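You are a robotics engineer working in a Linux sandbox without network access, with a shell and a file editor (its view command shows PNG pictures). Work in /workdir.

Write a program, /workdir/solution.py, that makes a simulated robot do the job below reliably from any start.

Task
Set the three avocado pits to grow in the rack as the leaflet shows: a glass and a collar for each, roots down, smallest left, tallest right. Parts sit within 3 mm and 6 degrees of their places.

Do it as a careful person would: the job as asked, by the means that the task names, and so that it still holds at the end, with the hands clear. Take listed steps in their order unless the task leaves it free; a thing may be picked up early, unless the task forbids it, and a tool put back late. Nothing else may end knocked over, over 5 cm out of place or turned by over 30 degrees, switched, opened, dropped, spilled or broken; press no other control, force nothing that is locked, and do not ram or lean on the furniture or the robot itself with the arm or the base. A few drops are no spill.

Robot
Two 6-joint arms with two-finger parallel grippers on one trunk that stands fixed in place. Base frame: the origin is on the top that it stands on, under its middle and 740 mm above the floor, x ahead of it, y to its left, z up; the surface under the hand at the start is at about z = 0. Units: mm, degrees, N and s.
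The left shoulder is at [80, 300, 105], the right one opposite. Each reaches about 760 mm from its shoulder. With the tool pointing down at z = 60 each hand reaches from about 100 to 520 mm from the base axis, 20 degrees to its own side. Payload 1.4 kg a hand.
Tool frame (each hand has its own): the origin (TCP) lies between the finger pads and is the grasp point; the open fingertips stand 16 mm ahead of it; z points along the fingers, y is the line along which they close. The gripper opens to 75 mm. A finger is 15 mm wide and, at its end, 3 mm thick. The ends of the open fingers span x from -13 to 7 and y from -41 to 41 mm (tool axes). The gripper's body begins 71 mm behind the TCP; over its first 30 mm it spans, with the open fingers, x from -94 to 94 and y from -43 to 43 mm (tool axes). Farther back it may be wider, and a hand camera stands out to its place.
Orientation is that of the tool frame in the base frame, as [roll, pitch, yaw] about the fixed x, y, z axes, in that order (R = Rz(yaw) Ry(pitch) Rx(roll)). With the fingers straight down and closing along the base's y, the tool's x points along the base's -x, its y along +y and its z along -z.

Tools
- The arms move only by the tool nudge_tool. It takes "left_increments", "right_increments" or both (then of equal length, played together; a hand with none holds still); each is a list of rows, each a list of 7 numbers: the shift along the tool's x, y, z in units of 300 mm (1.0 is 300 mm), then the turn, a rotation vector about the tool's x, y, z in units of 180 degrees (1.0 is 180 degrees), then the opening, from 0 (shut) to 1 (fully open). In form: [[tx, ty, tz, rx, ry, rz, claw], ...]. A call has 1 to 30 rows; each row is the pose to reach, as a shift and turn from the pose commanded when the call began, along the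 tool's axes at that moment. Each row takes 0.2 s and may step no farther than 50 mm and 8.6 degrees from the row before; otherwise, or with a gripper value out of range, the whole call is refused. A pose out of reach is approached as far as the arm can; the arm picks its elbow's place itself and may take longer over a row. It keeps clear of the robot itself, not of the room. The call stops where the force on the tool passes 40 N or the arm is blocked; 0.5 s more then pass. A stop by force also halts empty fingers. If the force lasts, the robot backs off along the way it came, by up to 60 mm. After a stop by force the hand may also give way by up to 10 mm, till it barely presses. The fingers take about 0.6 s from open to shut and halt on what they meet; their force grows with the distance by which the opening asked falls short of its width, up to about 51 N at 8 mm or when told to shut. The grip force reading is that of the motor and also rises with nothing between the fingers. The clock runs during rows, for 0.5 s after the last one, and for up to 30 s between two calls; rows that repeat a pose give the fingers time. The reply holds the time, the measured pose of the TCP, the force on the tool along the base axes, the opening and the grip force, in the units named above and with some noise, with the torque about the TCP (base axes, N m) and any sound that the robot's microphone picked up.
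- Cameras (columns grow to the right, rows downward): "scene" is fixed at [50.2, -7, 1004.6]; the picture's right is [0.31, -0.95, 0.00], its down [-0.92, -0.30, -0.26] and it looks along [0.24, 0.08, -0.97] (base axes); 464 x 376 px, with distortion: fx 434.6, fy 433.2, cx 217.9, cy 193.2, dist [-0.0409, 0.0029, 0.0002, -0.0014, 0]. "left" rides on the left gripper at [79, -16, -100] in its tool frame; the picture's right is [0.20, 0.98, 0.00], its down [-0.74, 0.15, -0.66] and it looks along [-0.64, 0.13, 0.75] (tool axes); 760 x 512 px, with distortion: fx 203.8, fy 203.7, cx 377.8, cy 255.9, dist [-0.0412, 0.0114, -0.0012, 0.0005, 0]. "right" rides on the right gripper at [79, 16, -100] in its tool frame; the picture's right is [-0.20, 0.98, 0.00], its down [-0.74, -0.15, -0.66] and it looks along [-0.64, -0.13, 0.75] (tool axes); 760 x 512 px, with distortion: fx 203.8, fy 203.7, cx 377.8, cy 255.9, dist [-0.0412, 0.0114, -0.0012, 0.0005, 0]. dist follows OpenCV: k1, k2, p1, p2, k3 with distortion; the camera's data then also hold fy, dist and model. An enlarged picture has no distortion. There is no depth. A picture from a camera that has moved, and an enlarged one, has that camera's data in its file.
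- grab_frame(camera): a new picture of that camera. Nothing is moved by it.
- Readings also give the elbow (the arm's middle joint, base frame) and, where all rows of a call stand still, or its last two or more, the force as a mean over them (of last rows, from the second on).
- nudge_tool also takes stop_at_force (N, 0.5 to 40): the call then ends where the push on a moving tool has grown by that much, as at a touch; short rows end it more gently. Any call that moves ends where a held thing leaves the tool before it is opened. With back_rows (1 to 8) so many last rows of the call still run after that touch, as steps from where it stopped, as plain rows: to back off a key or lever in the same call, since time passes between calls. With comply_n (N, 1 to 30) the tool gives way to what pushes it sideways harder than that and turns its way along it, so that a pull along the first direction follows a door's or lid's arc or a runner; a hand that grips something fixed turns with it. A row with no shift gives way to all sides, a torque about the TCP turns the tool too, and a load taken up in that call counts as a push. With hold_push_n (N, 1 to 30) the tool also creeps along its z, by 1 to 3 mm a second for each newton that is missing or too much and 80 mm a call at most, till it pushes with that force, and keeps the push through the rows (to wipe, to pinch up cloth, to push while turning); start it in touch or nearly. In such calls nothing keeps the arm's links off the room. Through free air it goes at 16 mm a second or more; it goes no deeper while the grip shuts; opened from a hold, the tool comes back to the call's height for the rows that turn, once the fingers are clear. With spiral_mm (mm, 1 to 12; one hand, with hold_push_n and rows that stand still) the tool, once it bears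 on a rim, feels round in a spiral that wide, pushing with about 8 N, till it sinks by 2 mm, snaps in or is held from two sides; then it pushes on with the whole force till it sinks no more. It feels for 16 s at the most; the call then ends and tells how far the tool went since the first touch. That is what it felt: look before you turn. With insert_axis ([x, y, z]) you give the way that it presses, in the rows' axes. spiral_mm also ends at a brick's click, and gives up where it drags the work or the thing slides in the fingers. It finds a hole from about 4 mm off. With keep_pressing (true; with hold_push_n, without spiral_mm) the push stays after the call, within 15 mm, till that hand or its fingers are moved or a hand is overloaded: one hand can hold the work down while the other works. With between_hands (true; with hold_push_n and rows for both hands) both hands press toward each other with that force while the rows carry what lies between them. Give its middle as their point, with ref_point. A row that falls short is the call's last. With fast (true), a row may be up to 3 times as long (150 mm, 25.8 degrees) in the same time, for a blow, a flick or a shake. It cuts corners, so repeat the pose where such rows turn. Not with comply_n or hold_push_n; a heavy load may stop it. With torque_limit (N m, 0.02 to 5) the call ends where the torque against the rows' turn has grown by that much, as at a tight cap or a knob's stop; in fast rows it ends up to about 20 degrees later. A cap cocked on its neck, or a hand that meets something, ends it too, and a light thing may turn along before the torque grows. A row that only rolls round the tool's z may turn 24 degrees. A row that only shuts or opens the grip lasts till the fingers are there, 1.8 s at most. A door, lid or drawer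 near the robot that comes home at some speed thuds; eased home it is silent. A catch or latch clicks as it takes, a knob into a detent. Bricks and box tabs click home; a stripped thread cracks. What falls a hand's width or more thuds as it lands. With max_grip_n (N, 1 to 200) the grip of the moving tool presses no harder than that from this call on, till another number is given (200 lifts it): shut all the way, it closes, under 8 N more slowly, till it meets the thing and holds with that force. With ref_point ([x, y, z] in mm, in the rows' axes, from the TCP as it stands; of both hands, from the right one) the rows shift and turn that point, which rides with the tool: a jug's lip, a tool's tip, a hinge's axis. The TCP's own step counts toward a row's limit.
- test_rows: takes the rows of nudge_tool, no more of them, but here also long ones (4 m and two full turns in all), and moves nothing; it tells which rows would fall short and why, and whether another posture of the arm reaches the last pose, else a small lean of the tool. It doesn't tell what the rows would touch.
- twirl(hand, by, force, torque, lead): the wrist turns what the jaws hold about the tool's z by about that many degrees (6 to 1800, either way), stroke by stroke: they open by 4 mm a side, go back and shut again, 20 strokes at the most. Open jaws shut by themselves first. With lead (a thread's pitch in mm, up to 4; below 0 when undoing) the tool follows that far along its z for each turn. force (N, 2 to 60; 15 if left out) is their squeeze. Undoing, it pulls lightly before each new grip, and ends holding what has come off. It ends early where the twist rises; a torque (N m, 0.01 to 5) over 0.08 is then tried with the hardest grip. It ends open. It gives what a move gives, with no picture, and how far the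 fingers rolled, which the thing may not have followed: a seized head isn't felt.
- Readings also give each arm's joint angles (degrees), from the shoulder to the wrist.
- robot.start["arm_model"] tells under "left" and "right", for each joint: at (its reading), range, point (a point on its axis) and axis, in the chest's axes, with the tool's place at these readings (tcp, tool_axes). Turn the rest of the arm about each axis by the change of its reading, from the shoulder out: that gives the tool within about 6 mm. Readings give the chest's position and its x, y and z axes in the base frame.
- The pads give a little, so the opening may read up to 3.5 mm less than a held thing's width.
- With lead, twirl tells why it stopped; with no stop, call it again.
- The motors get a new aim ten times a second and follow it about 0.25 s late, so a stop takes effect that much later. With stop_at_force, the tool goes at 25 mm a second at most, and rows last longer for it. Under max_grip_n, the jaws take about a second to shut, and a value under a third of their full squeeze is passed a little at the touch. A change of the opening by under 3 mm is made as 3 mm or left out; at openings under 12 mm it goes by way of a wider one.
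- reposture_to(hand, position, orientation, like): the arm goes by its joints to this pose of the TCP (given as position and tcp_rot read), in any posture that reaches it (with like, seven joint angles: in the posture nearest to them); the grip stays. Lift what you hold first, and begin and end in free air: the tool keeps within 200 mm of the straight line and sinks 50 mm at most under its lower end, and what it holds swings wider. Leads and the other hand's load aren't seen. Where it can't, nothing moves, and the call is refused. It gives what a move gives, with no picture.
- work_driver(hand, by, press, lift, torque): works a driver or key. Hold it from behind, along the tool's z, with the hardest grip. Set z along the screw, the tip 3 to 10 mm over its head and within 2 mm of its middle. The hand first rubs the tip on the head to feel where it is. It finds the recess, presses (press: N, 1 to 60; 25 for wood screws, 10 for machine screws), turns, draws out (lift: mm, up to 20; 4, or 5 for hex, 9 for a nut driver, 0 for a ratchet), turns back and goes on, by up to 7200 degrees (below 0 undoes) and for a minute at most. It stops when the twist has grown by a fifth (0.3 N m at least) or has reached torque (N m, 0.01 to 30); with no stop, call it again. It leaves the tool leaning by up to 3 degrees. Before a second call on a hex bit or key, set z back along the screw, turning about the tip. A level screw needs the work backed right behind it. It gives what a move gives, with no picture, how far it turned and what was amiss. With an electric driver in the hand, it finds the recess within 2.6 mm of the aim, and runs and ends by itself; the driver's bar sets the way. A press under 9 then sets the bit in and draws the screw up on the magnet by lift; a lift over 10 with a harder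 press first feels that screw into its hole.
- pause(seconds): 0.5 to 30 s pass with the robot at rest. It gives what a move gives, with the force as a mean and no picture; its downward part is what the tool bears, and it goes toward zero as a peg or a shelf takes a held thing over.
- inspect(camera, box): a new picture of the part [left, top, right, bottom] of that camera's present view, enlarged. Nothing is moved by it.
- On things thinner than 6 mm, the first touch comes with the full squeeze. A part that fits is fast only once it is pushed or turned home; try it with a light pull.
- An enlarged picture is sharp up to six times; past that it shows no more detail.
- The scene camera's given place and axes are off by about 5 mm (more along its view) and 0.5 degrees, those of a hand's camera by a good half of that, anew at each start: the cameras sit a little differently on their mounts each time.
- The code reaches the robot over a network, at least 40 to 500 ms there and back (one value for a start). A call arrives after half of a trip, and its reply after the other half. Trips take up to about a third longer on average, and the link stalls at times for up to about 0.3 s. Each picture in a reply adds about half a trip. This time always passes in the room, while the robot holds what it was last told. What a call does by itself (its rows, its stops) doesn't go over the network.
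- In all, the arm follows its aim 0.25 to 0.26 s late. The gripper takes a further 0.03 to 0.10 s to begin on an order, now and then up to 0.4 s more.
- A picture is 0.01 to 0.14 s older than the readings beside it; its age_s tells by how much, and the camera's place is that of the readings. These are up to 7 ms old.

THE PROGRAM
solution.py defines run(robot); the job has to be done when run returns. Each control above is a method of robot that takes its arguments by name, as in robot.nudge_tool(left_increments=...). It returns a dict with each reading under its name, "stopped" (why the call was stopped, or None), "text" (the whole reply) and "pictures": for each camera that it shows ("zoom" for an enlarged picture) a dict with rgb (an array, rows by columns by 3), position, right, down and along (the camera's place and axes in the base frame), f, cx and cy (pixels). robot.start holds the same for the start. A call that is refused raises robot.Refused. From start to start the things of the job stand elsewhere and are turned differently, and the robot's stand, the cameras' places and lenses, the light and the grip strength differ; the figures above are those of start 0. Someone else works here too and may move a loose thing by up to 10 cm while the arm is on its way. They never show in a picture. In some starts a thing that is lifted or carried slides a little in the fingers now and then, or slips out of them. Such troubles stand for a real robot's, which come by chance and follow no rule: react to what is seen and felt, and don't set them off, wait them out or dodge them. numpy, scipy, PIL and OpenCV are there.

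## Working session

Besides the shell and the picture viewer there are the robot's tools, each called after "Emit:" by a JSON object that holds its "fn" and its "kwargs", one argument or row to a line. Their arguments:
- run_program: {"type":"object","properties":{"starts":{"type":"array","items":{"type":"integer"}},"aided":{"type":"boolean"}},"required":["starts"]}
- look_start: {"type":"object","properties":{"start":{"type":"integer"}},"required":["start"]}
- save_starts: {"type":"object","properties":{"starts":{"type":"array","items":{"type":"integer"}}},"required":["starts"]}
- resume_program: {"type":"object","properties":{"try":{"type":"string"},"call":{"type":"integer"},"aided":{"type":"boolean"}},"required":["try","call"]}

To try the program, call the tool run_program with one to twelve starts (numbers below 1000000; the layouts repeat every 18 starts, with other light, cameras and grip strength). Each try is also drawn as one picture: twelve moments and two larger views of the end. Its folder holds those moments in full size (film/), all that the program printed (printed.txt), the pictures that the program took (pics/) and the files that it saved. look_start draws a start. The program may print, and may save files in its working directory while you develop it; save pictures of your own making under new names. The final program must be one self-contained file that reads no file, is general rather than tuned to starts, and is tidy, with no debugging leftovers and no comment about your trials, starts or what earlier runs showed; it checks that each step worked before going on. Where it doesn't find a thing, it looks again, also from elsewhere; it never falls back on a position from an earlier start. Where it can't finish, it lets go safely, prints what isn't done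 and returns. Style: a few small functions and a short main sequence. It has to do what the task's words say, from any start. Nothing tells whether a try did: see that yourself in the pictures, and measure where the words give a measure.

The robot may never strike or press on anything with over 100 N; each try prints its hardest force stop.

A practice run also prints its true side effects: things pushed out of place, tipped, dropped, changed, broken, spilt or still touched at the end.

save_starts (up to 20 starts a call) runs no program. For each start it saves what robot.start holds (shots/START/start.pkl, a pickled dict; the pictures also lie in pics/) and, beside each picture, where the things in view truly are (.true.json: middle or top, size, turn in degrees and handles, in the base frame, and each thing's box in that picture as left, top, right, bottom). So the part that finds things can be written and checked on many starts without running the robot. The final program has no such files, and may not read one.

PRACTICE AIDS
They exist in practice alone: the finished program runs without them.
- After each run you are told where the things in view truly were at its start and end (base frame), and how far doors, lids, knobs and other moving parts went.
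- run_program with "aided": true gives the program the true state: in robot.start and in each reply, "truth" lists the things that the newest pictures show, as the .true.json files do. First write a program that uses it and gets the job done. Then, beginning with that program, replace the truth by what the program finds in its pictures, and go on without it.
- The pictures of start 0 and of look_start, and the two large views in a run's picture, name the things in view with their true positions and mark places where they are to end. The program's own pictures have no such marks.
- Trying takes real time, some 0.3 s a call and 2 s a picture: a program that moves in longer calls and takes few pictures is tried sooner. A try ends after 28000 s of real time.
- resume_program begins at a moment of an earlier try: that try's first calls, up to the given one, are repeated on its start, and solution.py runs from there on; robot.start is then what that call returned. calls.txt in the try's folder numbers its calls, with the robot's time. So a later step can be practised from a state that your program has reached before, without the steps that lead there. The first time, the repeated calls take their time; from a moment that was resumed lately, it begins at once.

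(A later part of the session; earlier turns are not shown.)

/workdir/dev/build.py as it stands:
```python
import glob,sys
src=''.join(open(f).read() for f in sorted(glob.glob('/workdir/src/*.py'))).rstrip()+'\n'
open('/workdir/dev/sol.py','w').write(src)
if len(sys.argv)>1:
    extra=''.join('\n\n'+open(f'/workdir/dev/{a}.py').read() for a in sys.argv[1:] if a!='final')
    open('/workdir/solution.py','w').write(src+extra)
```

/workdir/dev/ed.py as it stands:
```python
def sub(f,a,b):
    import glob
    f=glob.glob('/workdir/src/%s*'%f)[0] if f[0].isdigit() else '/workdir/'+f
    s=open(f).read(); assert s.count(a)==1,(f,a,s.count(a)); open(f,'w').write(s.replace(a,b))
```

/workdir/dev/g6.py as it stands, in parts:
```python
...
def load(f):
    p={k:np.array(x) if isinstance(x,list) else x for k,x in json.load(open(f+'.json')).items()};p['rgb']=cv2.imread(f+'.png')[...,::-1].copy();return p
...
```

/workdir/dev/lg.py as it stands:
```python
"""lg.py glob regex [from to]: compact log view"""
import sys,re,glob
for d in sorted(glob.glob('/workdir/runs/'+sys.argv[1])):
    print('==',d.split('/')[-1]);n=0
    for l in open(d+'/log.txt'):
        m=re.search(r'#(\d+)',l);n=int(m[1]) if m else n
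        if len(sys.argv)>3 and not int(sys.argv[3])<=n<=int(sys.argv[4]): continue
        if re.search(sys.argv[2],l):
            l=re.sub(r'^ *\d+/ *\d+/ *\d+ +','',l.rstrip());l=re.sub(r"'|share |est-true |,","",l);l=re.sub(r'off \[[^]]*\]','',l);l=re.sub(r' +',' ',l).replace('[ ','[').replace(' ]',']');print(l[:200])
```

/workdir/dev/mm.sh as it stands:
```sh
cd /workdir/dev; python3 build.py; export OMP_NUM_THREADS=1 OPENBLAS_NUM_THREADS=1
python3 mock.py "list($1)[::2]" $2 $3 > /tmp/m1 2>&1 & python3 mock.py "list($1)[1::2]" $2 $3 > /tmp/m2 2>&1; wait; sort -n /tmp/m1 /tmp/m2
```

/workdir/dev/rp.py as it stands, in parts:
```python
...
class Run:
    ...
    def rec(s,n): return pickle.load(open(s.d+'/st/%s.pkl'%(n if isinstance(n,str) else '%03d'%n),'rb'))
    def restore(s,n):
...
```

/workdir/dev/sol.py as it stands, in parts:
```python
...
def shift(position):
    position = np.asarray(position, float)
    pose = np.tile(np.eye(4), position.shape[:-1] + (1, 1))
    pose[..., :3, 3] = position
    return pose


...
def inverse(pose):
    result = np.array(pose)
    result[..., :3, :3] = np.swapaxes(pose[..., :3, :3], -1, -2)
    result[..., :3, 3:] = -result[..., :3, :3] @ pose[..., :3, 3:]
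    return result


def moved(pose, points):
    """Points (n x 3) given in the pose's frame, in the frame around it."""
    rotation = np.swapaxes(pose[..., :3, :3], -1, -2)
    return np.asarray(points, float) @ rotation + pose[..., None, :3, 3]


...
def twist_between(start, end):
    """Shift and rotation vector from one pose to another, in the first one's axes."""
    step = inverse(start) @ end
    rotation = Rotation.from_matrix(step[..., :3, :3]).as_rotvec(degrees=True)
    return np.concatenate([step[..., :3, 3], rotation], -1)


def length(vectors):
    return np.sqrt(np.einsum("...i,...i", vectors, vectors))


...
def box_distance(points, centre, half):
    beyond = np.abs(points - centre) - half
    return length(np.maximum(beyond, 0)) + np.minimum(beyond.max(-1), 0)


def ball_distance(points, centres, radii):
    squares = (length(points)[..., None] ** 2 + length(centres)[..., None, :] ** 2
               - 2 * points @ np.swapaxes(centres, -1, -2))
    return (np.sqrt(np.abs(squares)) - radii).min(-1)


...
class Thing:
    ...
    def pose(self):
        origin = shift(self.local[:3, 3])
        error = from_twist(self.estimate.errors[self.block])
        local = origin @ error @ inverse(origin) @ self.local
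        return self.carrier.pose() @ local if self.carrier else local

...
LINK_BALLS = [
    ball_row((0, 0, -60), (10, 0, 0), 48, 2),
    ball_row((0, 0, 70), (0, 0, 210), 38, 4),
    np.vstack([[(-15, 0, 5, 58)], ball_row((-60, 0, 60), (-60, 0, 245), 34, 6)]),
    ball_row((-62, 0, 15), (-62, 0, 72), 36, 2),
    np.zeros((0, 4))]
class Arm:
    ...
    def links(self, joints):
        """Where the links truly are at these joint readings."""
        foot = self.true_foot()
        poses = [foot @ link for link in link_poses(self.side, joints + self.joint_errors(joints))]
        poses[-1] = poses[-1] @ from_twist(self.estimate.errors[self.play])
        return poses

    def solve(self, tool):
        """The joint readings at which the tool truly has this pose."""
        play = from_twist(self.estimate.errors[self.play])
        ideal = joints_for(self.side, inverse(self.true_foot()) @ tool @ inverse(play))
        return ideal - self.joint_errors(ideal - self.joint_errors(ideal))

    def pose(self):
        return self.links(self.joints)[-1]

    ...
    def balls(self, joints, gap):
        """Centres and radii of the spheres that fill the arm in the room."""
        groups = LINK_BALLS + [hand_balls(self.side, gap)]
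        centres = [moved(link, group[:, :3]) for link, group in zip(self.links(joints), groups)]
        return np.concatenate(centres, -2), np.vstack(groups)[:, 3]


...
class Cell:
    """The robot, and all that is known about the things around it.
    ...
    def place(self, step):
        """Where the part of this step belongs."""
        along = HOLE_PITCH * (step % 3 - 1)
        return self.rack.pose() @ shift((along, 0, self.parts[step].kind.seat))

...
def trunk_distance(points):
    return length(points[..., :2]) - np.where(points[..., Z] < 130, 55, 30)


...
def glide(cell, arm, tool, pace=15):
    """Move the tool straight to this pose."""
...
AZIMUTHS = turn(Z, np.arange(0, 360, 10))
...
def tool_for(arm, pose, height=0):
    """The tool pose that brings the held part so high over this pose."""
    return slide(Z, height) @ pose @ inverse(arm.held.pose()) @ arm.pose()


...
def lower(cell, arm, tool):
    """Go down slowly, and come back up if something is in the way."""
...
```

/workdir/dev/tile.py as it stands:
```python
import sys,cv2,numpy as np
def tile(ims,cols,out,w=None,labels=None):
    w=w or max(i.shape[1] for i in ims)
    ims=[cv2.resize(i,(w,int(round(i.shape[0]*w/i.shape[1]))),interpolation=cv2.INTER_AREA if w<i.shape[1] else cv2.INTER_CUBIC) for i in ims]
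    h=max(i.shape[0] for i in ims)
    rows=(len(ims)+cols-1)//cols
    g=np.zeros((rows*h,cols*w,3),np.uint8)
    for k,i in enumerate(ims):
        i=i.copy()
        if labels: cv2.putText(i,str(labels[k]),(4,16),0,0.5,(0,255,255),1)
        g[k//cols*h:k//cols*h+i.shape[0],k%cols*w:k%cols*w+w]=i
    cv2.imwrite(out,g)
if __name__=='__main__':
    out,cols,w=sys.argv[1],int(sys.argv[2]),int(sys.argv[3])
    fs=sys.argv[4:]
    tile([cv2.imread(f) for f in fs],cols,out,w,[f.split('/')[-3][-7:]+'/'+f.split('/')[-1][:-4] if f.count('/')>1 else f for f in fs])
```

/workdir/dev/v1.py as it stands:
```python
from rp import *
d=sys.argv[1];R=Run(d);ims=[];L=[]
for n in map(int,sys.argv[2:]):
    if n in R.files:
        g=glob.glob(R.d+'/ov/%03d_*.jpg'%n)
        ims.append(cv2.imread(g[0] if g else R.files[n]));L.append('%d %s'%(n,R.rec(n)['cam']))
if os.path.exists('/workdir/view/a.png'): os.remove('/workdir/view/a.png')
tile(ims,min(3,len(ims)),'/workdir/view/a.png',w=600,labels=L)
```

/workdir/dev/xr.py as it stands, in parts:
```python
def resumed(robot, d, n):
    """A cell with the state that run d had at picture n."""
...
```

```bash
cd /workdir/dev && cat > t8.py <<'E'
from rp import *
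class Rb: pass
rb=Rb();rb.start,out=pickle.load(open('/workdir/runs/021_start17/guard.pkl','rb'));c=Cell(rb);a=c.arms[1]
up,h=len(np.vstack(LINK_BALLS[:2])),len(np.vstack(LINK_BALLS))
rows=[]
for q,why in out:
    cs,rs=a.balls(q,75)
    D=length(cs[h:,None]-cs[None,:up])-rs[h:,None]-rs[None,:up];i,j=np.unravel_index(D.argmin(),D.shape)
    L=a.links(q)
    rows.append((why!='free',D.min(),i,j,*moved(inverse(L[1]),cs[h+i:h+i+1])[0],q[1]))
rows=np.array(rows).round().astype(int)
for j in range(up): print('ball',j,sorted([(int(r[1]),int(r[2])) for r in rows if r[0] and r[3]==j])[::-1],'free',sorted(int(r[1]) for r in rows if not r[0] and r[3]==j))
t=rows[(rows[:,0]>0)];t=t[np.argsort(-t[:,1])];print(t[:12,1:])
E
python3 t8.py
```

```text
ball 0 [(28, 41), (10, 24), (10, 18), (7, 3), (6, 0)] free []
ball 1 [(18, 42), (15, 40), (14, 46), (14, 45), (14, 38), (13, 43), (13, 43), (12, 69), (12, 69), (12, 47), (12, 46), (12, 43), (12, 42), (12, 41), (12, 39), (12, 39), (12, 38), (12, 38), (12, 38), (12, 38), (12, 34), (11, 47), (11, 43), (11, 38), (10, 43), (10, 43), (10, 42), (10, 38), (10, 38), (10, 38), (10, 38), (9, 69), (9, 44), (9, 43), (9, 40), (9, 34), (9, 24), (8, 69), (8, 41), (8, 41), (8, 34), (8, 34), (8, 30), (8, 30), (8, 24), (8, 21), (8, 18), (8, 0), (7, 69), (7, 69), (7, 48), (7, 44), (7, 43), (7, 43), (7, 42), (7, 40), (7, 34), (7, 30), (7, 24), (6, 69), (6, 69), (6, 69), (6, 69), (6, 44), (6, 38), (6, 36), (6, 34), (6, 34), (6, 30), (5, 69), (5, 69), (5, 69), (5, 46), (5, 45), (5, 42), (5, 34), (5, 27), (5, 24), (5, 24), (5, 18), (4, 69), (4, 69), (4, 37), (4, 37), (4, 32), (4, 24), (3, 42), (3, 42), (3, 24), (2, 69)] free [0, 1]
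ball 2 [(37, 69), (20, 69), (15, 69), (14, 69), (9, 69), (5, 69), (3, 69), (3, 69), (3, 69), (2, 69), (0, 69), (0, 69), (0, 69), (0, 69), (0, 69), (-1, 69), (-1, 69), (-2, 69), (-2, 69), (-2, 69), (-2, 69), (-3, 69), (-3, 69), (-4, 69), (-5, 69), (-7, 69), (-8, 69), (-10, 69), (-10, 69)] free [-7, -3, 4]
ball 3 [(4, 69), (2, 69), (2, 69), (-2, 69), (-6, 69), (-7, 69)] free [-2, -1, 2]
ball 4 [] free []
ball 5 [] free []
[[ 37  69   2  68 -65  65  -9]
 [ 28  41   0  33  20 -74 -28]
 [ 20  69   2  54 -51  51 -20]
 [ 18  42   1  37  -8 -56 -36]
 [ 15  40   1  44  26 -40 -32]
 [ 15  69   2  52 -46  49 -12]
 [ 14  45   1  41 -32 -39 -33]
 [ 14  38   1  40  43 -30 -15]
 [ 14  69   2  37 -56  49  -5]
 [ 14  46   1  49  17 -37 -31]
 [ 13  43   1  56  26 -14 -29]
 [ 13  43   1  56  11 -25 -32]]
```

```bash
cd /workdir/dev && cat >> t8.py <<'E'
print('----')
R=Run('018_start17');R.restore('443_setback');q18=R.cell.arms[1].joints
R=Run('015_start17');R.restore(452);T=R.cell.arms[1].pose().copy();T[:3,3]=(162.6,-212.6,43.2);q15=R.cell.arms[1].solve(T)
out+= [(q18,'b'),(q15,'b')]
for top in (40,60):
  res=[]
  for q,why in out:
    cs,rs=a.balls(q,75);own=(ball_distance(cs[h:],cs[:up],rs[:up])-rs[h:]).min()
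    b=box_distance(cs[h:],np.array([60,-300,0]),(36,100,top))-rs[h:];res.append((own,b.min(),*cs[h+b.argmin()]))
  res=np.array(res).round().astype(int);print(top,res[np.argsort(-res[:,0])][:7].tolist(),res[-2:].tolist(),np.sort(res[:,1])[:25])
E
python3 t8.py | sed -n '/----/,$p'
```

```text
----
40 [[37, 3, 97, -201, 45], [28, 13, 119, -364, 47], [20, 7, 99, -197, 48], [18, 51, 143, -301, 81], [15, 44, 132, -350, 81], [15, 4, 102, -203, 44], [14, 28, 48, -214, 79]] [[11, 17, 114, -210, 24], [2, 16, 116, -199, 42]] [ 3  4  4  7  7  9  9 12 13 13 14 14 15 16 17 18 19 20 21 23 23 23 24 25 25]
60 [[37, -4, 95, -202, 58], [28, 12, 119, -364, 47], [20, -1, 98, -205, 61], [18, 40, 143, -301, 81], [15, 31, 132, -350, 81], [15, -2, 98, -203, 64], [14, 8, 48, -214, 79]] [[11, 17, 114, -210, 24], [2, 16, 116, -196, 51]] [-4 -2 -1  0  1  3  4  4  4  4  5  5  7  7  8  8  8  9 10 10 10 12 12 14 14]
```

```bash
cd /workdir/dev && python3 - <<'E'
from ed import sub
sub('50','own - 28','own - 15')
sub('50','''def trunk_distance(points):
    return length(points[..., :2]) - np.where(points[..., Z] < 130, 55, 30)''','''def trunk_distance(points):
    """Distance to the trunk, and to the room around the plates that the arms stand on."""
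    trunk = length(points[..., :2]) - np.where(points[..., Z] < 130, 55, 30)
    return np.minimum(trunk, box_distance(np.abs(points), (60, 300, 0), (36, 100, 32)) - 18)''')
E
time bash mm.sh 'range(18)' q 2>&1 | cut -c1-250 | tail -30; cd ..; python3 dev/lg.py '018_start7' '.' 90 97 | grep -v '^#[0-9]* [srl] .* n [0-9]' | cut -c1-200;  python3 dev/lg.py '018_start7' 'IDENT|PICK' 94 150;  python3 dev/lg.py '018_start11' '.' 183 193 | grep -v '^#[0-9]* [srl] .* n [0-9]' | cut -c1-200;  python3 dev/lg.py '018_start11' 'IDENT|PICK' 170 250
```

```text
== 018_start7
#91 r glide 3 at [419.5 13.7 90.1] err [0.6 0.4 0.7] F [-1.6 -2. -0.1] gap 54.2
#92 r glide 2 at [420.9 16.4 84.7] err [-0.1 -0.1 -0.2] F [-1. -1.4 0.4] gap 54.2
#93 r pick 5 at [421.3 16.7 84.7] err [0.4 0.3 0.] F [0.9 0.5 2.] gap 39.2 {max_grip_n: 30}
#94 {stopped: stopped in row 6 (right hand): the held thing left the tool; the commanded pose is now the measured one stopped in row 6 (right hand): the held thing left the tool; the commanded pose is
#94 r glide 6 at [421.1 16.3 143.7] err [-0.1 -0.5 -1.] F [0.5 0.2 -1.] gap 26.2
SETBACK #94 the right arm fell short: stopped in row 6 (right hand): the held thing left the tool; the commanded pose is now the measured one
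SETBACK #94 the glass isnt in the fingers
#95 r empty_hand 5 at [421.3 16.2 143.6] err [0.2 -0.1 -0.1] F [0.5 1.3 0.9] gap 74.6
#96 r travel 18 at [314.9 -298.3 483.8] err [0.6 -0.8 0.7] F [0. 0.9 -0.8] gap 74.6
#97 l travel 18 at [400.4 120.5 262.5] err [-0.2 1.7 0.7] F [2. -0.3 1.3] gap 75.0
== 018_start7
IDENT #105 [422. 12.] 1 [264.] glass tilt 0
PICK #109 right glass lean 40 [534.8 -50.6 0.1]
PICK #140 right glass lean 40 [419.6 15.4 -0.]
== 018_start11
#183 l glide 3 at [381.1 308.1 26.5] err [-0.8 0.6 0.1] F [0.9 -0.1 -0.6] gap 68.2
#184 l glide 2 at [384.7 308.9 21.6] err [0.5 0.8 0.8] F [-0.8 -0.1 0.3] gap 68.2
#185 l glide 2 at [384.4 308.5 21.1] err [0.1 0.2 0.] F [0.3 0. 0.1] gap 68.2
#186 l pick 5 at [384.9 307.6 21.] err [0.5 -0.9 -0.1] F [-0.5 0.4 1.2] gap 52.9 {max_grip_n: 30}
#187 l glide 5 at [384.4 308.1 78.6] err [-0.5 0.2 -2.5] F [1.4 0.9 -1.2] gap 52.9
#190 {stopped: stopped in row 6 (left hand): the held thing left the tool; the commanded pose is now the measured one stopped in row 6 (left hand): the held thing left the tool; the commanded pose is 
#190 l travel 13 at [381.1 196.1 131.1] err [52.5 109.3 -30.9] F [1.9 -0.7 0.9] gap 24.5
SETBACK #190 the left arm fell short: stopped in row 6 (left hand): the held thing left the tool; the commanded pose is now the measured one
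SETBACK #190 the collar isnt in the fingers
#191 l empty_hand 5 at [380.7 196.1 130.8] err [-0.4 0. -0.3] F [0.4 0. -0.2] gap 74.5
#192 l glide 4 at [381.7 196.4 159.7] err [0.9 0.3 -1.1] F [0.2 -0.3 -0.5] gap 74.5
#193 l travel 14 at [312.5 299.9 475.4] err [-1.1 -1.6 0.1] F [0.4 1. 1.6] gap 74.5
== 018_start11
PICK #174 left collar lean 24 [387.2 308.9 0.1]
IDENT #203 [398. 222.] 1 [218.] collar tilt 0
PICK #207 left collar lean 24 [397.6 223.8 0.2]
PICK #246 left collar lean 24 [219.9 324.8 0.1]
real	3m43.880s
user	7m1.397s
sys	0m4.383s
```

```bash
cd /workdir && python3 dev/build.py hooks
```

```text
(no output)
```

Emit:
{"fn": "run_program", "kwargs": {
  "starts": [8,12,13,14,15,16,17,20],
  "aided": true
}}

```text
start 8: the program ran to its end; ended at 509 s after 443 calls; force stops 0; side effects: none; picture: runs/022_start8/film.png
truly, at the start (base frame, mm): sprouting rack middle [262.0, 7.0, 41.0], turned -177.0 degrees; tall glass middle [447.0, 207.0, 45.0], turned 89.0 degrees; pit collar middle [250.0, 130.0, 12.0], turned -41.0 degrees; tall glass middle [351.0, 167.0, 45.0], turned 83.0 degrees; pit collar middle [232.0, 311.0, 12.0], turned -43.0 degrees; tall glass middle [448.0, 289.0, 45.0], turned 46.0 degrees; pit collar middle [329.0, 270.0, 12.0], turned 108.0 degrees; split avocado pit middle [299.0, -233.0, 17.0], turned 40.0 degrees; budding avocado pit middle [205.0, -235.0, 17.0], turned -13.0 degrees; leafy avocado pit middle [419.0, -255.0, 17.0], turned 28.0 degrees; cup lid middle [432.0, 420.0, 11.0], turned -90.0 degrees; red cup middle [342.0, 424.0, 23.0], turned -90.0 degrees; cup lid middle [252.0, 416.0, 11.0], turned -90.0 degrees; purple cup middle [432.0, 513.0, 23.0], turned -90.0 degrees; white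 cup middle [342.0, 513.0, 23.0], turned -90.0 degrees; cup lid middle [252.0, 509.0, 11.0], turned -90.0 degrees
truly, at the end (base frame, mm): sprouting rack middle [262.0, 7.0, 41.0], turned -177.0 degrees; tall glass middle [262.0, 6.0, 65.0], turned 72.0 degrees; pit collar middle [262.0, 6.0, 113.0], turned 4.0 degrees; tall glass middle [340.0, 10.0, 65.0], turned 65.0 degrees; pit collar middle [184.0, 3.0, 113.0], turned -38.0 degrees; tall glass middle [184.0, 2.0, 65.0], turned -67.0 degrees; pit collar middle [340.0, 10.0, 113.0], turned 30.0 degrees; split avocado pit middle [340.0, 10.0, 120.0], turned 71.0 degrees; budding avocado pit middle [262.0, 6.0, 123.0], turned 118.0 degrees; leafy avocado pit middle [184.0, 3.0, 141.0], turned 81.0 degrees
All parts are in place.

start 12: the program ran to its end; ended at 510 s after 438 calls; force stops 0; side effects: none; picture: runs/022_start12/film.png
truly, at the start (base frame, mm): sprouting rack middle [328.0, 22.0, 41.0], turned 163.0 degrees; tall glass middle [366.0, 198.0, 45.0], turned 25.0 degrees; pit collar middle [127.0, 140.0, 12.0], turned -133.0 degrees; tall glass middle [437.0, 231.0, 45.0], turned 46.0 degrees; pit collar middle [221.0, 184.0, 12.0], turned -17.0 degrees; tall glass middle [493.0, 338.0, 45.0], turned -104.0 degrees; pit collar middle [314.0, 331.0, 12.0], turned -112.0 degrees; split avocado pit middle [342.0, -154.0, 17.0], turned 49.0 degrees; budding avocado pit middle [172.0, -146.0, 17.0], turned 22.0 degrees; leafy avocado pit middle [423.0, -241.0, 17.0], turned 51.0 degrees; red cup middle [342.0, 424.0, 23.0], turned -90.0 degrees; cup lid middle [432.0, 420.0, 11.0], turned -90.0 degrees; cup lid middle [252.0, 416.0, 11.0], turned -90.0 degrees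; purple cup middle [432.0, 513.0, 23.0], turned -90.0 degrees; white cup middle [342.0, 513.0, 23.0], turned -90.0 degrees; cup lid middle [252.0, 509.0, 11.0], turned -90.0 degrees
truly, at the end (base frame, mm): sprouting rack middle [328.0, 22.0, 41.0], turned 163.0 degrees; tall glass middle [328.0, 22.0, 65.0], turned -56.0 degrees; pit collar middle [254.0, 45.0, 113.0], turned -150.0 degrees; tall glass middle [254.0, 44.0, 65.0], turned 8.0 degrees; pit collar middle [402.0, 0.0, 113.0], turned 27.0 degrees; tall glass middle [403.0, -1.0, 65.0], turned -157.0 degrees; pit collar middle [328.0, 23.0, 113.0], turned -120.0 degrees; split avocado pit middle [402.0, -1.0, 120.0], turned 64.0 degrees; budding avocado pit middle [328.0, 23.0, 123.0], turned 104.0 degrees; leafy avocado pit middle [254.0, 44.0, 141.0], turned 79.0 degrees
All parts are in place.

start 13: the program ran to its end; ended at 635 s after 518 calls; force stops 0; side effects: none; picture: runs/022_start13/film.png
truly, at the start (base frame, mm): sprouting rack middle [381.0, -18.0, 41.0], turned -1.0 degrees; tall glass middle [202.0, 36.0, 45.0], turned 81.0 degrees; pit collar middle [135.0, 193.0, 12.0], turned -102.0 degrees; tall glass middle [301.0, 107.0, 45.0], turned 134.0 degrees; pit collar middle [261.0, 266.0, 12.0], turned -168.0 degrees; tall glass middle [433.0, 150.0, 45.0], turned 102.0 degrees; pit collar middle [259.0, 189.0, 12.0], turned -94.0 degrees; split avocado pit middle [337.0, -226.0, 17.0], turned 28.0 degrees; budding avocado pit middle [231.0, -217.0, 17.0], turned 39.0 degrees; leafy avocado pit middle [439.0, -182.0, 17.0], turned 61.0 degrees; red cup middle [342.0, 424.0, 23.0], turned -90.0 degrees; cup lid middle [432.0, 420.0, 11.0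], turned -90.0 degrees; cup lid middle [252.0, 416.0, 11.0], turned -90.0 degrees; purple cup middle [432.0, 513.0, 23.0], turned -90.0 degrees; white cup middle [342.0, 513.0, 23.0], turned -90.0 degrees; cup lid middle [252.0, 509.0, 11.0], turned -90.0 degrees
truly, at the end (base frame, mm): sprouting rack middle [381.0, -18.0, 41.0], turned -1.0 degrees; tall glass middle [460.0, -20.0, 65.0], turned 102.0 degrees; pit collar middle [459.0, -19.0, 113.0], turned 161.0 degrees; tall glass middle [382.0, -17.0, 65.0], turned 164.0 degrees; pit collar middle [382.0, -18.0, 113.0], turned 111.0 degrees; tall glass middle [304.0, -16.0, 65.0], turned 69.0 degrees; pit collar middle [304.0, -16.0, 113.0], turned -75.0 degrees; split avocado pit middle [304.0, -16.0, 120.0], turned 78.0 degrees; budding avocado pit middle [382.0, -17.0, 123.0], turned 69.0 degrees; leafy avocado pit middle [459.0, -19.0, 141.0], turned 59.0 degrees
Setback: the leafy pit isn't where it was.
Setback: the budding pit isn't where it was.
All parts are in place.

start 14: the program ran to its end; ended at 776 s after 785 calls; force stops 1, the hardest at 94 N; side effects: nursery glass2 broken; picture: runs/022_start14/film.png
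truly, at the start (base frame, mm): sprouting rack middle [289.0, 7.0, 41.0], turned -78.0 degrees; tall glass middle [346.0, 203.0, 45.0], turned -74.0 degrees; pit collar middle [98.0, 117.0, 12.0], turned 80.0 degrees; tall glass middle [435.0, 110.0, 45.0], turned -166.0 degrees; pit collar middle [247.0, 261.0, 12.0], turned -115.0 degrees; tall glass middle [444.0, 255.0, 45.0], turned -83.0 degrees; pit collar middle [362.0, 309.0, 12.0], turned -89.0 degrees; split avocado pit middle [289.0, -218.0, 17.0], turned 48.0 degrees; budding avocado pit middle [129.0, -152.0, 17.0], turned -3.0 degrees; leafy avocado pit middle [418.0, -188.0, 17.0], turned 39.0 degrees; red cup middle [342.0, 424.0, 23.0], turned -90.0 degrees; cup lid middle [432.0, 420.0, 11.0], turned -90.0 degrees; cup lid middle [252.0, 416.0, 11.0], turned -90.0 degrees; purple cup middle [432.0, 513.0, 23.0], turned -90.0 degrees; white cup middle [342.0, 513.0, 23.0], turned -90.0 degrees; cup lid middle [252.0, 509.0, 11.0], turned -90.0 degrees
truly, at the end (base frame, mm): sprouting rack middle [294.0, 10.0, 41.0], turned -81.0 degrees; tall glass middle [294.0, 11.0, 65.0], turned -92.0 degrees; tall glass middle [307.0, -67.0, 65.0], turned -157.0 degrees; pit collar middle [247.0, 261.0, 12.0], turned -115.0 degrees; tall glass middle [-8648.0, 5752.0, -60695.0], turned -136.0 degrees; pit collar middle [279.0, 86.0, 101.0], turned 57.0 degrees; split avocado pit middle [289.0, -218.0, 17.0], turned 48.0 degrees; budding avocado pit middle [129.0, -152.0, 17.0], turned -3.0 degrees; leafy avocado pit middle [418.0, -188.0, 17.0], turned 39.0 degrees
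Setback: the left arm fell short: stopped in row 7 (left hand): the held thing left the tool; the commanded pose is now the measured one.
Setback: the collar isn't in the fingers.
Setback: the collar isn't to be seen.
Setback: the collar isn't to be seen.
Setback: the collar isn't to be seen.
Setback: the collar isn't to be seen.
Setback: the collar isn't to be seen.
Setback: the collar isn't to be seen.
Setback: the collar isn't to be seen.
Not in place: collar, collar, collar, split pit, budding pit, leafy pit

start 15: the program ran to its end; ended at 807 s after 628 calls; force stops 0; side effects: none; picture: runs/022_start15/film.png
truly, at the start (base frame, mm): sprouting rack middle [321.0, -70.0, 41.0], turned 6.0 degrees; tall glass middle [330.0, 120.0, 45.0], turned 52.0 degrees; pit collar middle [220.0, 56.0, 12.0], turned 7.0 degrees; tall glass middle [456.0, 148.0, 45.0], turned 133.0 degrees; pit collar middle [213.0, 161.0, 12.0], turned -116.0 degrees; tall glass middle [371.0, 191.0, 45.0], turned -81.0 degrees; pit collar middle [298.0, 222.0, 12.0], turned 12.0 degrees; split avocado pit middle [366.0, -255.0, 17.0], turned 27.0 degrees; budding avocado pit middle [231.0, -348.0, 17.0], turned 49.0 degrees; leafy avocado pit middle [454.0, -269.0, 17.0], turned 37.0 degrees; red cup middle [342.0, 324.0, 23.0], turned -90.0 degrees; cup lid middle [432.0, 320.0, 11.0], turned -90.0 degrees; purple cup middle [432.0, 413.0, 23.0], turned -90.0 degrees; white cup middle [342.0, 413.0, 23.0], turned -90.0 degrees; cup lid middle [252.0, 316.0, 11.0], turned -90.0 degrees; cup lid middle [252.0, 409.0, 11.0], turned -90.0 degrees
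truly, at the end (base frame, mm): sprouting rack middle [321.0, -70.0, 41.0], turned 6.0 degrees; tall glass middle [321.0, -70.0, 65.0], turned 31.0 degrees; pit collar middle [321.0, -71.0, 113.0], turned 14.0 degrees; tall glass middle [244.0, -79.0, 65.0], turned 98.0 degrees; pit collar middle [399.0, -61.0, 113.0], turned 153.0 degrees; tall glass middle [399.0, -61.0, 65.0], turned -73.0 degrees; pit collar middle [245.0, -79.0, 113.0], turned 11.0 degrees; split avocado pit middle [245.0, -79.0, 120.0], turned 66.0 degrees; budding avocado pit middle [231.0, -348.0, 17.0], turned 49.0 degrees; leafy avocado pit middle [454.0, -269.0, 17.0], turned 37.0 degrees; red cup middle [342.0, 324.0, 23.0], turned -90.0 degrees; white cup middle [342.0, 413.0, 23.0], turned -90.0 degrees
Setback: the rack isn't where it was.
Setback: the rack isn't to be seen.
Setback: the rack isn't where it was.
Setback: the rack isn't where it was.
Setback: the rack isn't where it was.
Setback: the rack isn't where it was.
Setback: the rack isn't where it was.
Setback: the rack isn't where it was.
Not in place: budding pit, leafy pit

start 16: the program ran to its end; ended at 465 s after 394 calls; force stops 0; side effects: none; picture: runs/022_start16/film.png
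truly, at the start (base frame, mm): sprouting rack middle [363.0, -4.0, 41.0], turned 20.0 degrees; tall glass middle [330.0, 236.0, 45.0], turned -100.0 degrees; pit collar middle [259.0, 182.0, 12.0], turned -97.0 degrees; tall glass middle [389.0, 223.0, 45.0], turned -92.0 degrees; pit collar middle [243.0, 331.0, 12.0], turned -140.0 degrees; tall glass middle [486.0, 330.0, 45.0], turned 112.0 degrees; pit collar middle [338.0, 316.0, 12.0], turned -132.0 degrees; split avocado pit middle [335.0, -223.0, 17.0], turned 52.0 degrees; budding avocado pit middle [119.0, -107.0, 17.0], turned 49.0 degrees; leafy avocado pit middle [456.0, -261.0, 17.0], turned 50.0 degrees; red cup middle [342.0, 424.0, 23.0], turned -90.0 degrees; cup lid middle [432.0, 420.0, 11.0], turned -90.0 degrees; cup lid middle [252.0, 416.0, 11.0], turned -90.0 degrees; purple cup middle [432.0, 513.0, 23.0], turned -90.0 degrees; white cup middle [342.0, 513.0, 23.0], turned -90.0 degrees; cup lid middle [252.0, 509.0, 11.0], turned -90.0 degrees
truly, at the end (base frame, mm): sprouting rack middle [363.0, -4.0, 41.0], turned 20.0 degrees; tall glass middle [363.0, -4.0, 65.0], turned -138.0 degrees; pit collar middle [363.0, -3.0, 113.0], turned -53.0 degrees; tall glass middle [437.0, 22.0, 65.0], turned -82.0 degrees; pit collar middle [436.0, 22.0, 113.0], turned 131.0 degrees; tall glass middle [290.0, -31.0, 65.0], turned 38.0 degrees; pit collar middle [290.0, -31.0, 113.0], turned 138.0 degrees; split avocado pit middle [290.0, -31.0, 120.0], turned 80.0 degrees; budding avocado pit middle [364.0, -3.0, 123.0], turned 90.0 degrees; leafy avocado pit middle [436.0, 22.0, 141.0], turned 68.0 degrees
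All parts are in place.

start 17: the program ran to its end; ended at 598 s after 502 calls; force stops 0; side effects: none; picture: runs/022_start17/film.png
truly, at the start (base frame, mm): sprouting rack middle [287.0, -28.0, 41.0], turned -86.0 degrees; tall glass middle [398.0, 63.0, 45.0], turned -11.0 degrees; pit collar middle [140.0, 36.0, 12.0], turned -158.0 degrees; tall glass middle [327.0, 206.0, 45.0], turned 164.0 degrees; pit collar middle [163.0, 178.0, 12.0], turned -65.0 degrees; tall glass middle [418.0, 251.0, 45.0], turned -157.0 degrees; pit collar middle [298.0, 286.0, 12.0], turned -102.0 degrees; split avocado pit middle [249.0, -216.0, 17.0], turned -8.0 degrees; budding avocado pit middle [158.0, -217.0, 17.0], turned -8.0 degrees; leafy avocado pit middle [357.0, -270.0, 17.0], turned 41.0 degrees; cup lid middle [382.0, 370.0, 11.0], turned -90.0 degrees; red cup middle [292.0, 374.0, 23.0], turned -90.0 degrees; purple cup middle [382.0, 463.0, 23.0], turned -90.0 degrees; white cup middle [292.0, 463.0, 23.0], turned -90.0 degrees; cup lid middle [202.0, 366.0, 11.0], turned -90.0 degrees; yellow cup middle [382.0, 552.0, 23.0], turned -90.0 degrees
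truly, at the end (base frame, mm): sprouting rack middle [287.0, -28.0, 41.0], turned -86.0 degrees; tall glass middle [292.0, -106.0, 65.0], turned -28.0 degrees; pit collar middle [287.0, -28.0, 113.0], turned 138.0 degrees; tall glass middle [287.0, -29.0, 65.0], turned 129.0 degrees; pit collar middle [293.0, -106.0, 113.0], turned -118.0 degrees; tall glass middle [282.0, 49.0, 65.0], turned 159.0 degrees; pit collar middle [282.0, 50.0, 113.0], turned -97.0 degrees; split avocado pit middle [282.0, 50.0, 120.0], turned 75.0 degrees; budding avocado pit middle [158.0, -217.0, 17.0], turned -8.0 degrees; leafy avocado pit middle [357.0, -270.0, 17.0], turned 41.0 degrees; red cup middle [292.0, 374.0, 23.0], turned -90.0 degrees
Setback: the glass isn't where it was.
Setback: no grip takes the budding pit to its place.
Setback: no grip takes the budding pit to its place.
Setback: no grip takes the budding pit to its place.
Setback: no grip takes the budding pit to its place.
Setback: no grip takes the budding pit to its place.
Setback: no grip takes the budding pit to its place.
Setback: no grip takes the budding pit to its place.
Setback: no grip takes the budding pit to its place.
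Not in place: budding pit, leafy pit

start 20: the program ran to its end; ended at 679 s after 487 calls; force stops 0; side effects: none; picture: runs/022_start20/film.png
truly, at the start (base frame, mm): sprouting rack middle [372.0, 8.0, 41.0], turned 94.0 degrees; tall glass middle [280.0, 220.0, 45.0], turned -12.0 degrees; pit collar middle [173.0, 91.0, 12.0], turned 27.0 degrees; tall glass middle [374.0, 227.0, 45.0], turned 119.0 degrees; pit collar middle [227.0, 316.0, 12.0], turned 156.0 degrees; tall glass middle [397.0, 302.0, 45.0], turned -77.0 degrees; pit collar middle [321.0, 303.0, 12.0], turned 80.0 degrees; split avocado pit middle [280.0, -197.0, 17.0], turned 36.0 degrees; budding avocado pit middle [153.0, -185.0, 17.0], turned 47.0 degrees; leafy avocado pit middle [449.0, -238.0, 17.0], turned 29.0 degrees; red cup middle [342.0, 424.0, 23.0], turned -90.0 degrees; cup lid middle [432.0, 420.0, 11.0], turned -90.0 degrees; cup lid middle [252.0, 416.0, 11.0], turned -90.0 degrees; purple cup middle [432.0, 513.0, 23.0], turned -90.0 degrees; white cup middle [342.0, 513.0, 23.0], turned -90.0 degrees; pit nursery leaflet middle [591.0, 89.0, 133.0], turned -92.0 degrees
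truly, at the end (base frame, mm): sprouting rack middle [372.0, 8.0, 41.0], turned 94.0 degrees; tall glass middle [367.0, 85.0, 65.0], turned -21.0 degrees; pit collar middle [371.0, 9.0, 113.0], turned 90.0 degrees; tall glass middle [372.0, 8.0, 65.0], turned 103.0 degrees; pit collar middle [366.0, 85.0, 113.0], turned 60.0 degrees; tall glass middle [378.0, -71.0, 65.0], turned 176.0 degrees; pit collar middle [377.0, -71.0, 113.0], turned -25.0 degrees; split avocado pit middle [378.0, -71.0, 120.0], turned 64.0 degrees; budding avocado pit middle [371.0, 9.0, 123.0], turned 14.0 degrees; leafy avocado pit middle [366.0, 85.0, 141.0], turned 23.0 degrees
Setback: the rack's labels aren't to be seen.
Setback: the collar isn't where it was.
All parts are in place.
```

```bash
cd /workdir && python3 dev/lg.py '022*' 'SETBACK|CRASH|END' | cut -c1-170 | head -90
```

```text
== 022_start12
END [(tall 0) (pit c 0) (tall 0) (pit c 0) (tall 0) (pit c 0) (split 2) (buddi 1) (leafy 2)]
== 022_start13
SETBACK #151 the leafy pit isnt where it was
SETBACK #356 the budding pit isnt where it was
END [(tall 0) (pit c 0) (tall 0) (pit c 0) (tall 0) (pit c 0) (split 0) (buddi 1) (leafy 1)]
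== 022_start14
SETBACK #140 the left arm fell short: stopped in row 7 (left hand): the held thing left the tool; the commanded pose is now the measured one
SETBACK #140 the glass isnt in the fingers
SETBACK #219 the collar isnt in the fingers
SETBACK #301 the collar isnt to be seen
SETBACK #387 the collar isnt to be seen
SETBACK #465 the collar isnt to be seen
SETBACK #546 the collar isnt to be seen
SETBACK #626 the collar isnt to be seen
SETBACK #708 the collar isnt to be seen
SETBACK #780 the collar isnt to be seen
END [(tall 0) (tall 0) (pit c 116)]
== 022_start15
SETBACK #363 the rack isnt where it was
SETBACK #364 a pose is out of the right arms reach
SETBACK #418 the rack isnt to be seen
SETBACK #444 the rack isnt where it was
SETBACK #445 a pose is out of the right arms reach
SETBACK #470 the rack isnt where it was
SETBACK #471 a pose is out of the right arms reach
SETBACK #496 the rack isnt where it was
SETBACK #497 a pose is out of the right arms reach
SETBACK #531 the rack isnt where it was
SETBACK #532 a pose is out of the right arms reach
SETBACK #590 the rack isnt where it was
SETBACK #592 the right arm fell short: right hand out of reach approached as far as the arm can
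SETBACK #623 the rack isnt where it was
SETBACK #624 a pose is out of the right arms reach
END [(tall 0) (pit c 0) (tall 0) (pit c 0) (tall 0) (pit c 0) (split 1)]
== 022_start16
END [(tall 0) (pit c 0) (tall 0) (pit c 0) (tall 0) (pit c 0) (split 2) (buddi 2) (leafy 1)]
== 022_start17
SETBACK #76 the glass isnt where it was
SETBACK #405 no grip takes the budding pit to its place
SETBACK #418 no grip takes the budding pit to its place
SETBACK #430 no grip takes the budding pit to its place
SETBACK #446 no grip takes the budding pit to its place
SETBACK #462 no grip takes the budding pit to its place
SETBACK #474 no grip takes the budding pit to its place
SETBACK #488 no grip takes the budding pit to its place
SETBACK #498 no grip takes the budding pit to its place
END [(tall 0) (pit c 0) (tall 0) (pit c 0) (tall 0) (pit c 0) (split 1)]
== 022_start20
SETBACK #81 the racks labels arent to be seen
SETBACK #212 the collar isnt where it was
END [(tall 0) (pit c 0) (tall 0) (pit c 0) (tall 0) (pit c 0) (split 2) (buddi 1) (leafy 1)]
== 022_start8
END [(tall 0) (pit c 0) (tall 0) (pit c 0) (tall 0) (pit c 0) (split 1) (buddi 1) (leafy 1)]
```

```bash
cd /workdir; python3 dev/lg.py '022_start14' 'PICK|CHECK|IDENT' 130 240 | cut -c1-170; python3 dev/lg.py '022_start14' '.' 203 222 | cut -c1-190
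```

```text
== 022_start14
IDENT #152 [380. -6.] 1 [306.] glass tilt 0
PICK #156 right glass lean 40 [380.8 -5.8 0.]
CHECK #190 glass True [0. 0.4 0.3] [2.2 -3.4 0.5] tilt 0.5/0
PICK #195 left collar lean 24 [366.2 306.1 0.2]
IDENT #232 [278. 678.] 1 [-143.] rejected collar
IDENT #234 [283.7 84.6] 1 [-288.] rejected collar
IDENT #236 [295.9 7.6] 1 [-344.] rejected collar
IDENT #238 [308.1 -69.5] 1 [-367.] rejected collar
== 022_start14
#203 l glide 2 at [363.1 303.6 21.1] err [-0.9 0.1 0.] F [-0.1 0. 0.5] gap 67.0
#204 l pick 5 at [363.5 303.1 19.7] err [0.4 -0.5 -1.4] F [0.7 -0.1 1.1] gap 52.3 {max_grip_n: 30}
#205 l glide 5 at [364.2 304.2 79.4] err [0.7 1. -0.4] F [-0.7 -1. -1.] gap 52.3
#206 l collar3 [0.97] n 85 [3.8 -1.3 0.9] tilt 0.6/0
#207 s collar3 [0.00] n 0 [3.8 -1.3 0.9] tilt 0.6/0
#208 l travel 18 at [271.4 84.4 158.8] err [-1.3 0.1 -0.5] F [-0.7 -0.6 -0.8] gap 52.3
#209 r travel 16 at [215. -78.2 172.5] err [-2.1 1.2 1.7] F [-0.6 -0.9 0.2] gap 54.3
#210 l rack [0.98] n 175 [2.2 -2.4 -0.] tilt 0.1/0
#210 l collar3 [0.95] n 84 [2.8 -2.8 0.] tilt 0.4/1
#211 r rack [0.99] n 186 [2.2 -2.3 -0.] tilt 0.1/0
#211 r collar3 [1.00] n 44 [2.1 -2.1 1.1] tilt 0.1/1
#212 s rack [0.95] n 39 [2.1 -2.4 -0.] tilt 0.1/0
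#212 s collar3 [0.00] n 0 [2.1 -2.1 1.1] tilt 0.1/1
#213 l glide 3 at [272.6 83.6 137.3] err [-0.6 -0.3 0.5] F [0.5 -0.5 -0.1] gap 52.3
#214 l rack [1.00] n 161 [2.1 -2.4 -0.] tilt 0.1/0
#214 l collar3 [0.92] n 87 [2.8 -2.1 0.9] tilt 0.2/1
#215 r rack [0.99] n 185 [2.1 -2.4 -0.] tilt 0.1/0
#215 r collar3 [0.97] n 44 [2.7 -2. 1.] tilt 0.2/1
#216 s rack [0.95] n 40 [2.1 -2.4 -0.] tilt 0.1/0
#216 s collar3 [0.00] n 0 [2.7 -2. 1.] tilt 0.2/1
#217 l glide 2 at [273.2 84.5 131.5] err [-0.1 0.5 -0.4] F [2. -1. -0.1] gap 52.3
#218 l glide 2 at [273.2 84.1 132.] err [-0.1 0.1 0.2] F [-1.3 0.2 -0.7] gap 52.3
#219 {stopped: stopped in row 4 (left hand): the force on the tool passed its limit at 94 N (the readings are from after the stop); the commanded pose is now the measured one heard: crash st
#219 l put_in 4 at [268.3 73.3 124.4] err [-4.8 -10.7 6.4] F [-0.6 -0.1 -0.8] gap 38.2 {stop_at_force: 18}
SETBACK #219 the collar isnt in the fingers
#220 {stops so far: 1 the hardest at 94 N}
#220 l empty_hand 5 at [268.5 74.9 124.4] err [0.2 1.6 0.] F [0.2 0.4 0.1] gap 75.0
#221 {stops so far: 1 the hardest at 94 N}
#221 l glide 4 at [269.1 75.2 153.9] err [0.6 0.3 -0.5] F [-0.3 0.2 -0.5] gap 75.0
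#222 {stops so far: 1 the hardest at 94 N}
#222 l travel 16 at [312.6 294.8 487.9] err [1.2 -1.7 0.7] F [0.2 0.8 -2.5] gap 75.0
```

```bash
cd /workdir && grep -a '#219 {' runs/022_start14/log.txt | cut -c1-900; ls runs/022_start14/film; sed -n 217,221p runs/022_start14/calls.txt; cd dev; python3 - <<'E'
from rp import *
R=Run('022_start14')
for n in [n for n in R.ns if 214<=n<=232]:
    print(n,[(t['name'][:8],t['centre'],t['tilt']) for t in R.rec(n)['truth'] if ('glass' in t['name'] or 'collar' in t['name'] or 'rack' in t['name']) and (t['centre'][2]>30 or t['centre'][2]<0)]) if n in(216,226,230) else 0
E
python3 v1.py 022_start14 214 215 226 228 230 234
```

```text
 414/ 64/ 294    #219 {'stopped': 'stopped in row 4 (left hand): the force on the tool passed its limit at 94 N (the readings are from after the stop); the commanded pose is now the measured one', 'heard': 'crash', 'stops so far': '1, the hardest at 94 N', 'stopped in row 4 (left hand)': 'the force on the tool passed its limit at 94 N (the readings are from after the stop); the commanded pose is now the measured one'}
00_0s.png
01_48s.png
02_128s.png
03_203s.png
04_343s.png
05_446s.png
06_518s.png
07_564s.png
08_652s.png
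09_697s.png
10_764s.png
11_776s.png
217 291.1 s nudge_tool
218 292.2 s nudge_tool
219 294.1 s nudge_tool
220 296.2 s nudge_tool
221 297.7 s nudge_tool
216 [('sproutin', [289.0, 7.0, 41.0], 0), ('tall gla', [289.0, 6.0, 65.0], 0), ('tall gla', [305.0, -68.0, 65.0], 0), ('tall gla', [273.0, 83.0, 65.0], 0), ('pit coll', [272.0, 83.0, 129.0], 1)]
226 [('sproutin', [294.0, 10.0, 41.0], 0), ('tall gla', [294.0, 11.0, 65.0], 0), ('tall gla', [307.0, -67.0, 65.0], 0), ('tall gla', [-8648.0, 5752.0, -60695.0], 4), ('pit coll', [279.0, 86.0, 101.0], 116)]
230 [('sproutin', [294.0, 10.0, 41.0], 0), ('tall gla', [294.0, 11.0, 65.0], 0), ('tall gla', [307.0, -67.0, 65.0], 0), ('tall gla', [-8648.0, 5752.0, -60695.0], 4), ('pit coll', [279.0, 86.0, 101.0], 116)]
```

View /workdir/view/a.png

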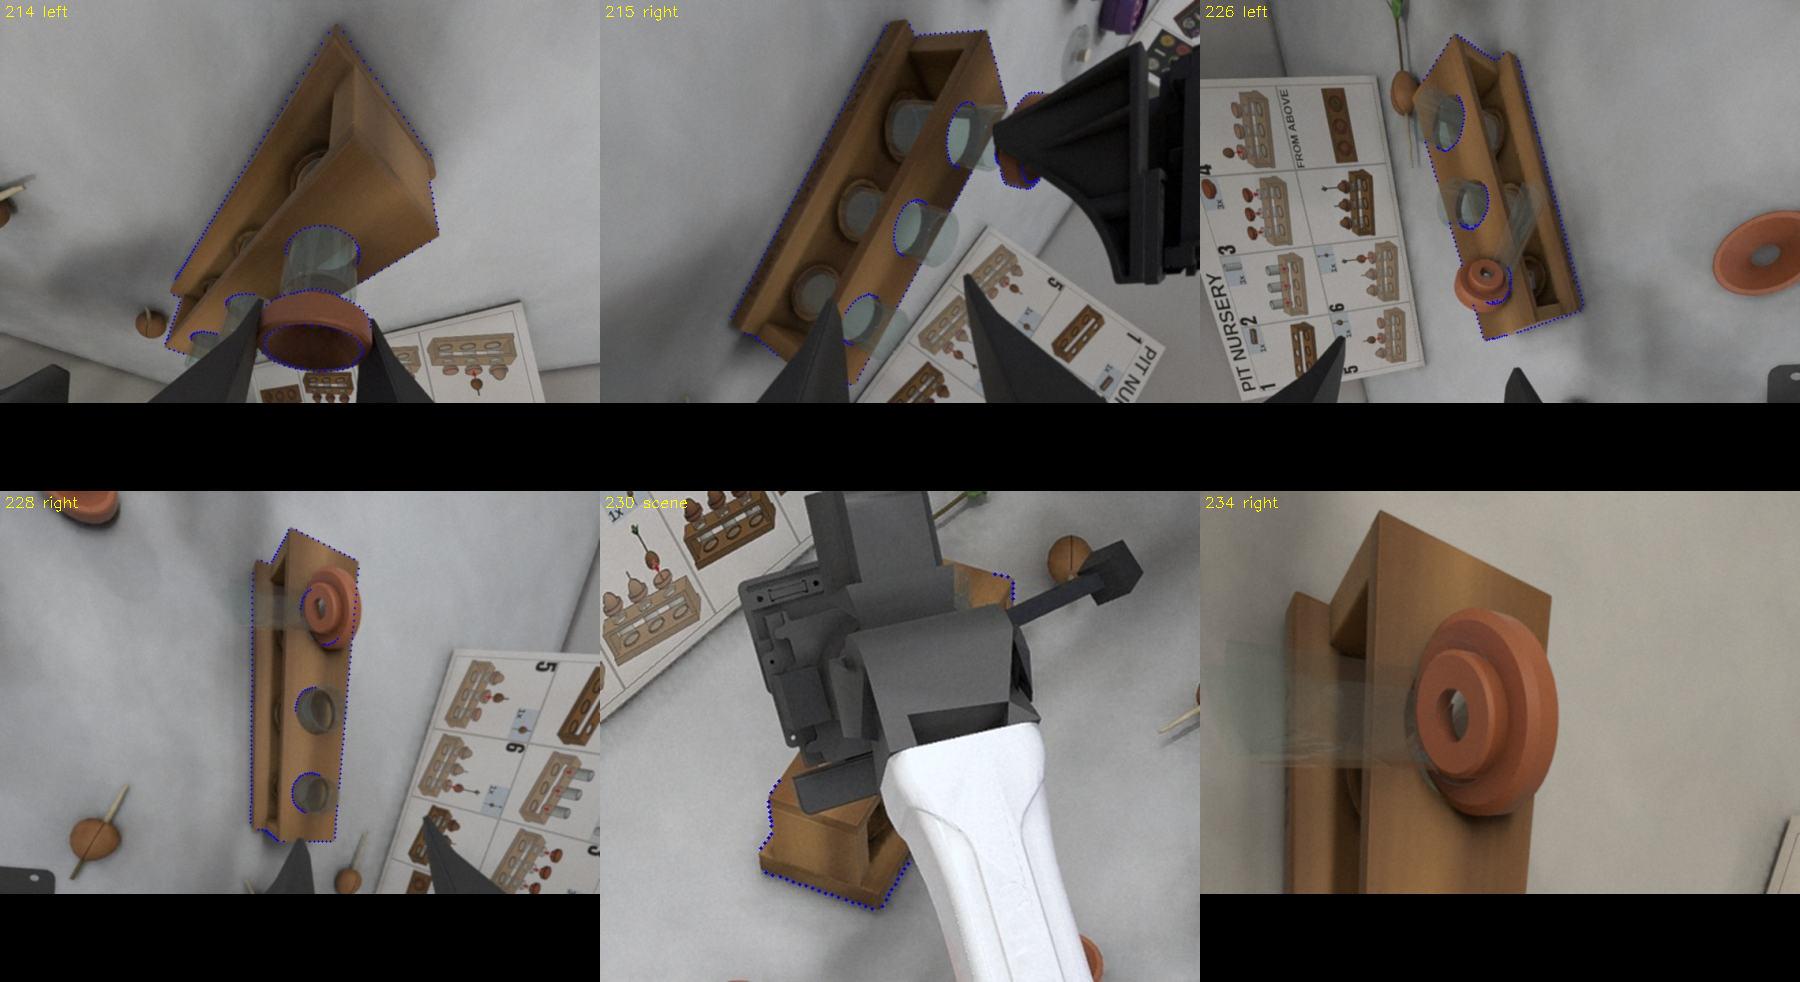

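```bash
cd /workdir/dev && cat xr.py; cat > x4.py <<'E'
def run(robot):
    cell=resumed(robot,'022_start14','216');arm=cell.arms[0];part=arm.held
    az=AZIMUTHS[np.argmin([length(twist_between(part.pose(),cell.place(3)@a)[3:]) for a in AZIMUTHS])]
    seat=cell.place(3)@az;rng=np.random.default_rng(0)
    for k in range(60):
        off=rng.normal(0,.5,3)*(1,1,0)*(k>0);top=arm.pose()
        log('TRIAL',k,off)
        lower(cell,arm,shift(off)@tool_for(arm,seat,-2))
        glide(cell,arm,tool_for(arm,seat,12))
E
python3 build.py xr x4 hooks
```

```text
def resumed(robot, d, n):
    """A cell with the state that run d had at picture n."""
    import pickle
    d = '/workdir/runs/' + d
    class P:
        start = pickle.load(open(d + '/st/start.pkl', 'rb'))
        def __getattr__(s, k): return getattr(robot, k)
    c = Cell(P()); st = pickle.load(open(d + '/st/%s.pkl' % n, 'rb'))['state']; A = _all(c) + c.arms
    c.estimate.errors, c.estimate.covariance, c.extent, c.heading = st['e'], st['c'].astype(float), st['extent'], st['heading']
    c.placed = {k: c.parts[i] for k, i in st['placed'].items()}
    for t, (l, f, k) in zip(A, st['things']): t.local, t.freedom, t.carrier = l, f, None if k is None else A[k]
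    for a, v in zip(c.arms, st['arms']): a.reading, a.joints, a.felt_gap, a.gap = v[:4]; a.held = None if v[4] is None else A[v[4]]
    return c
```

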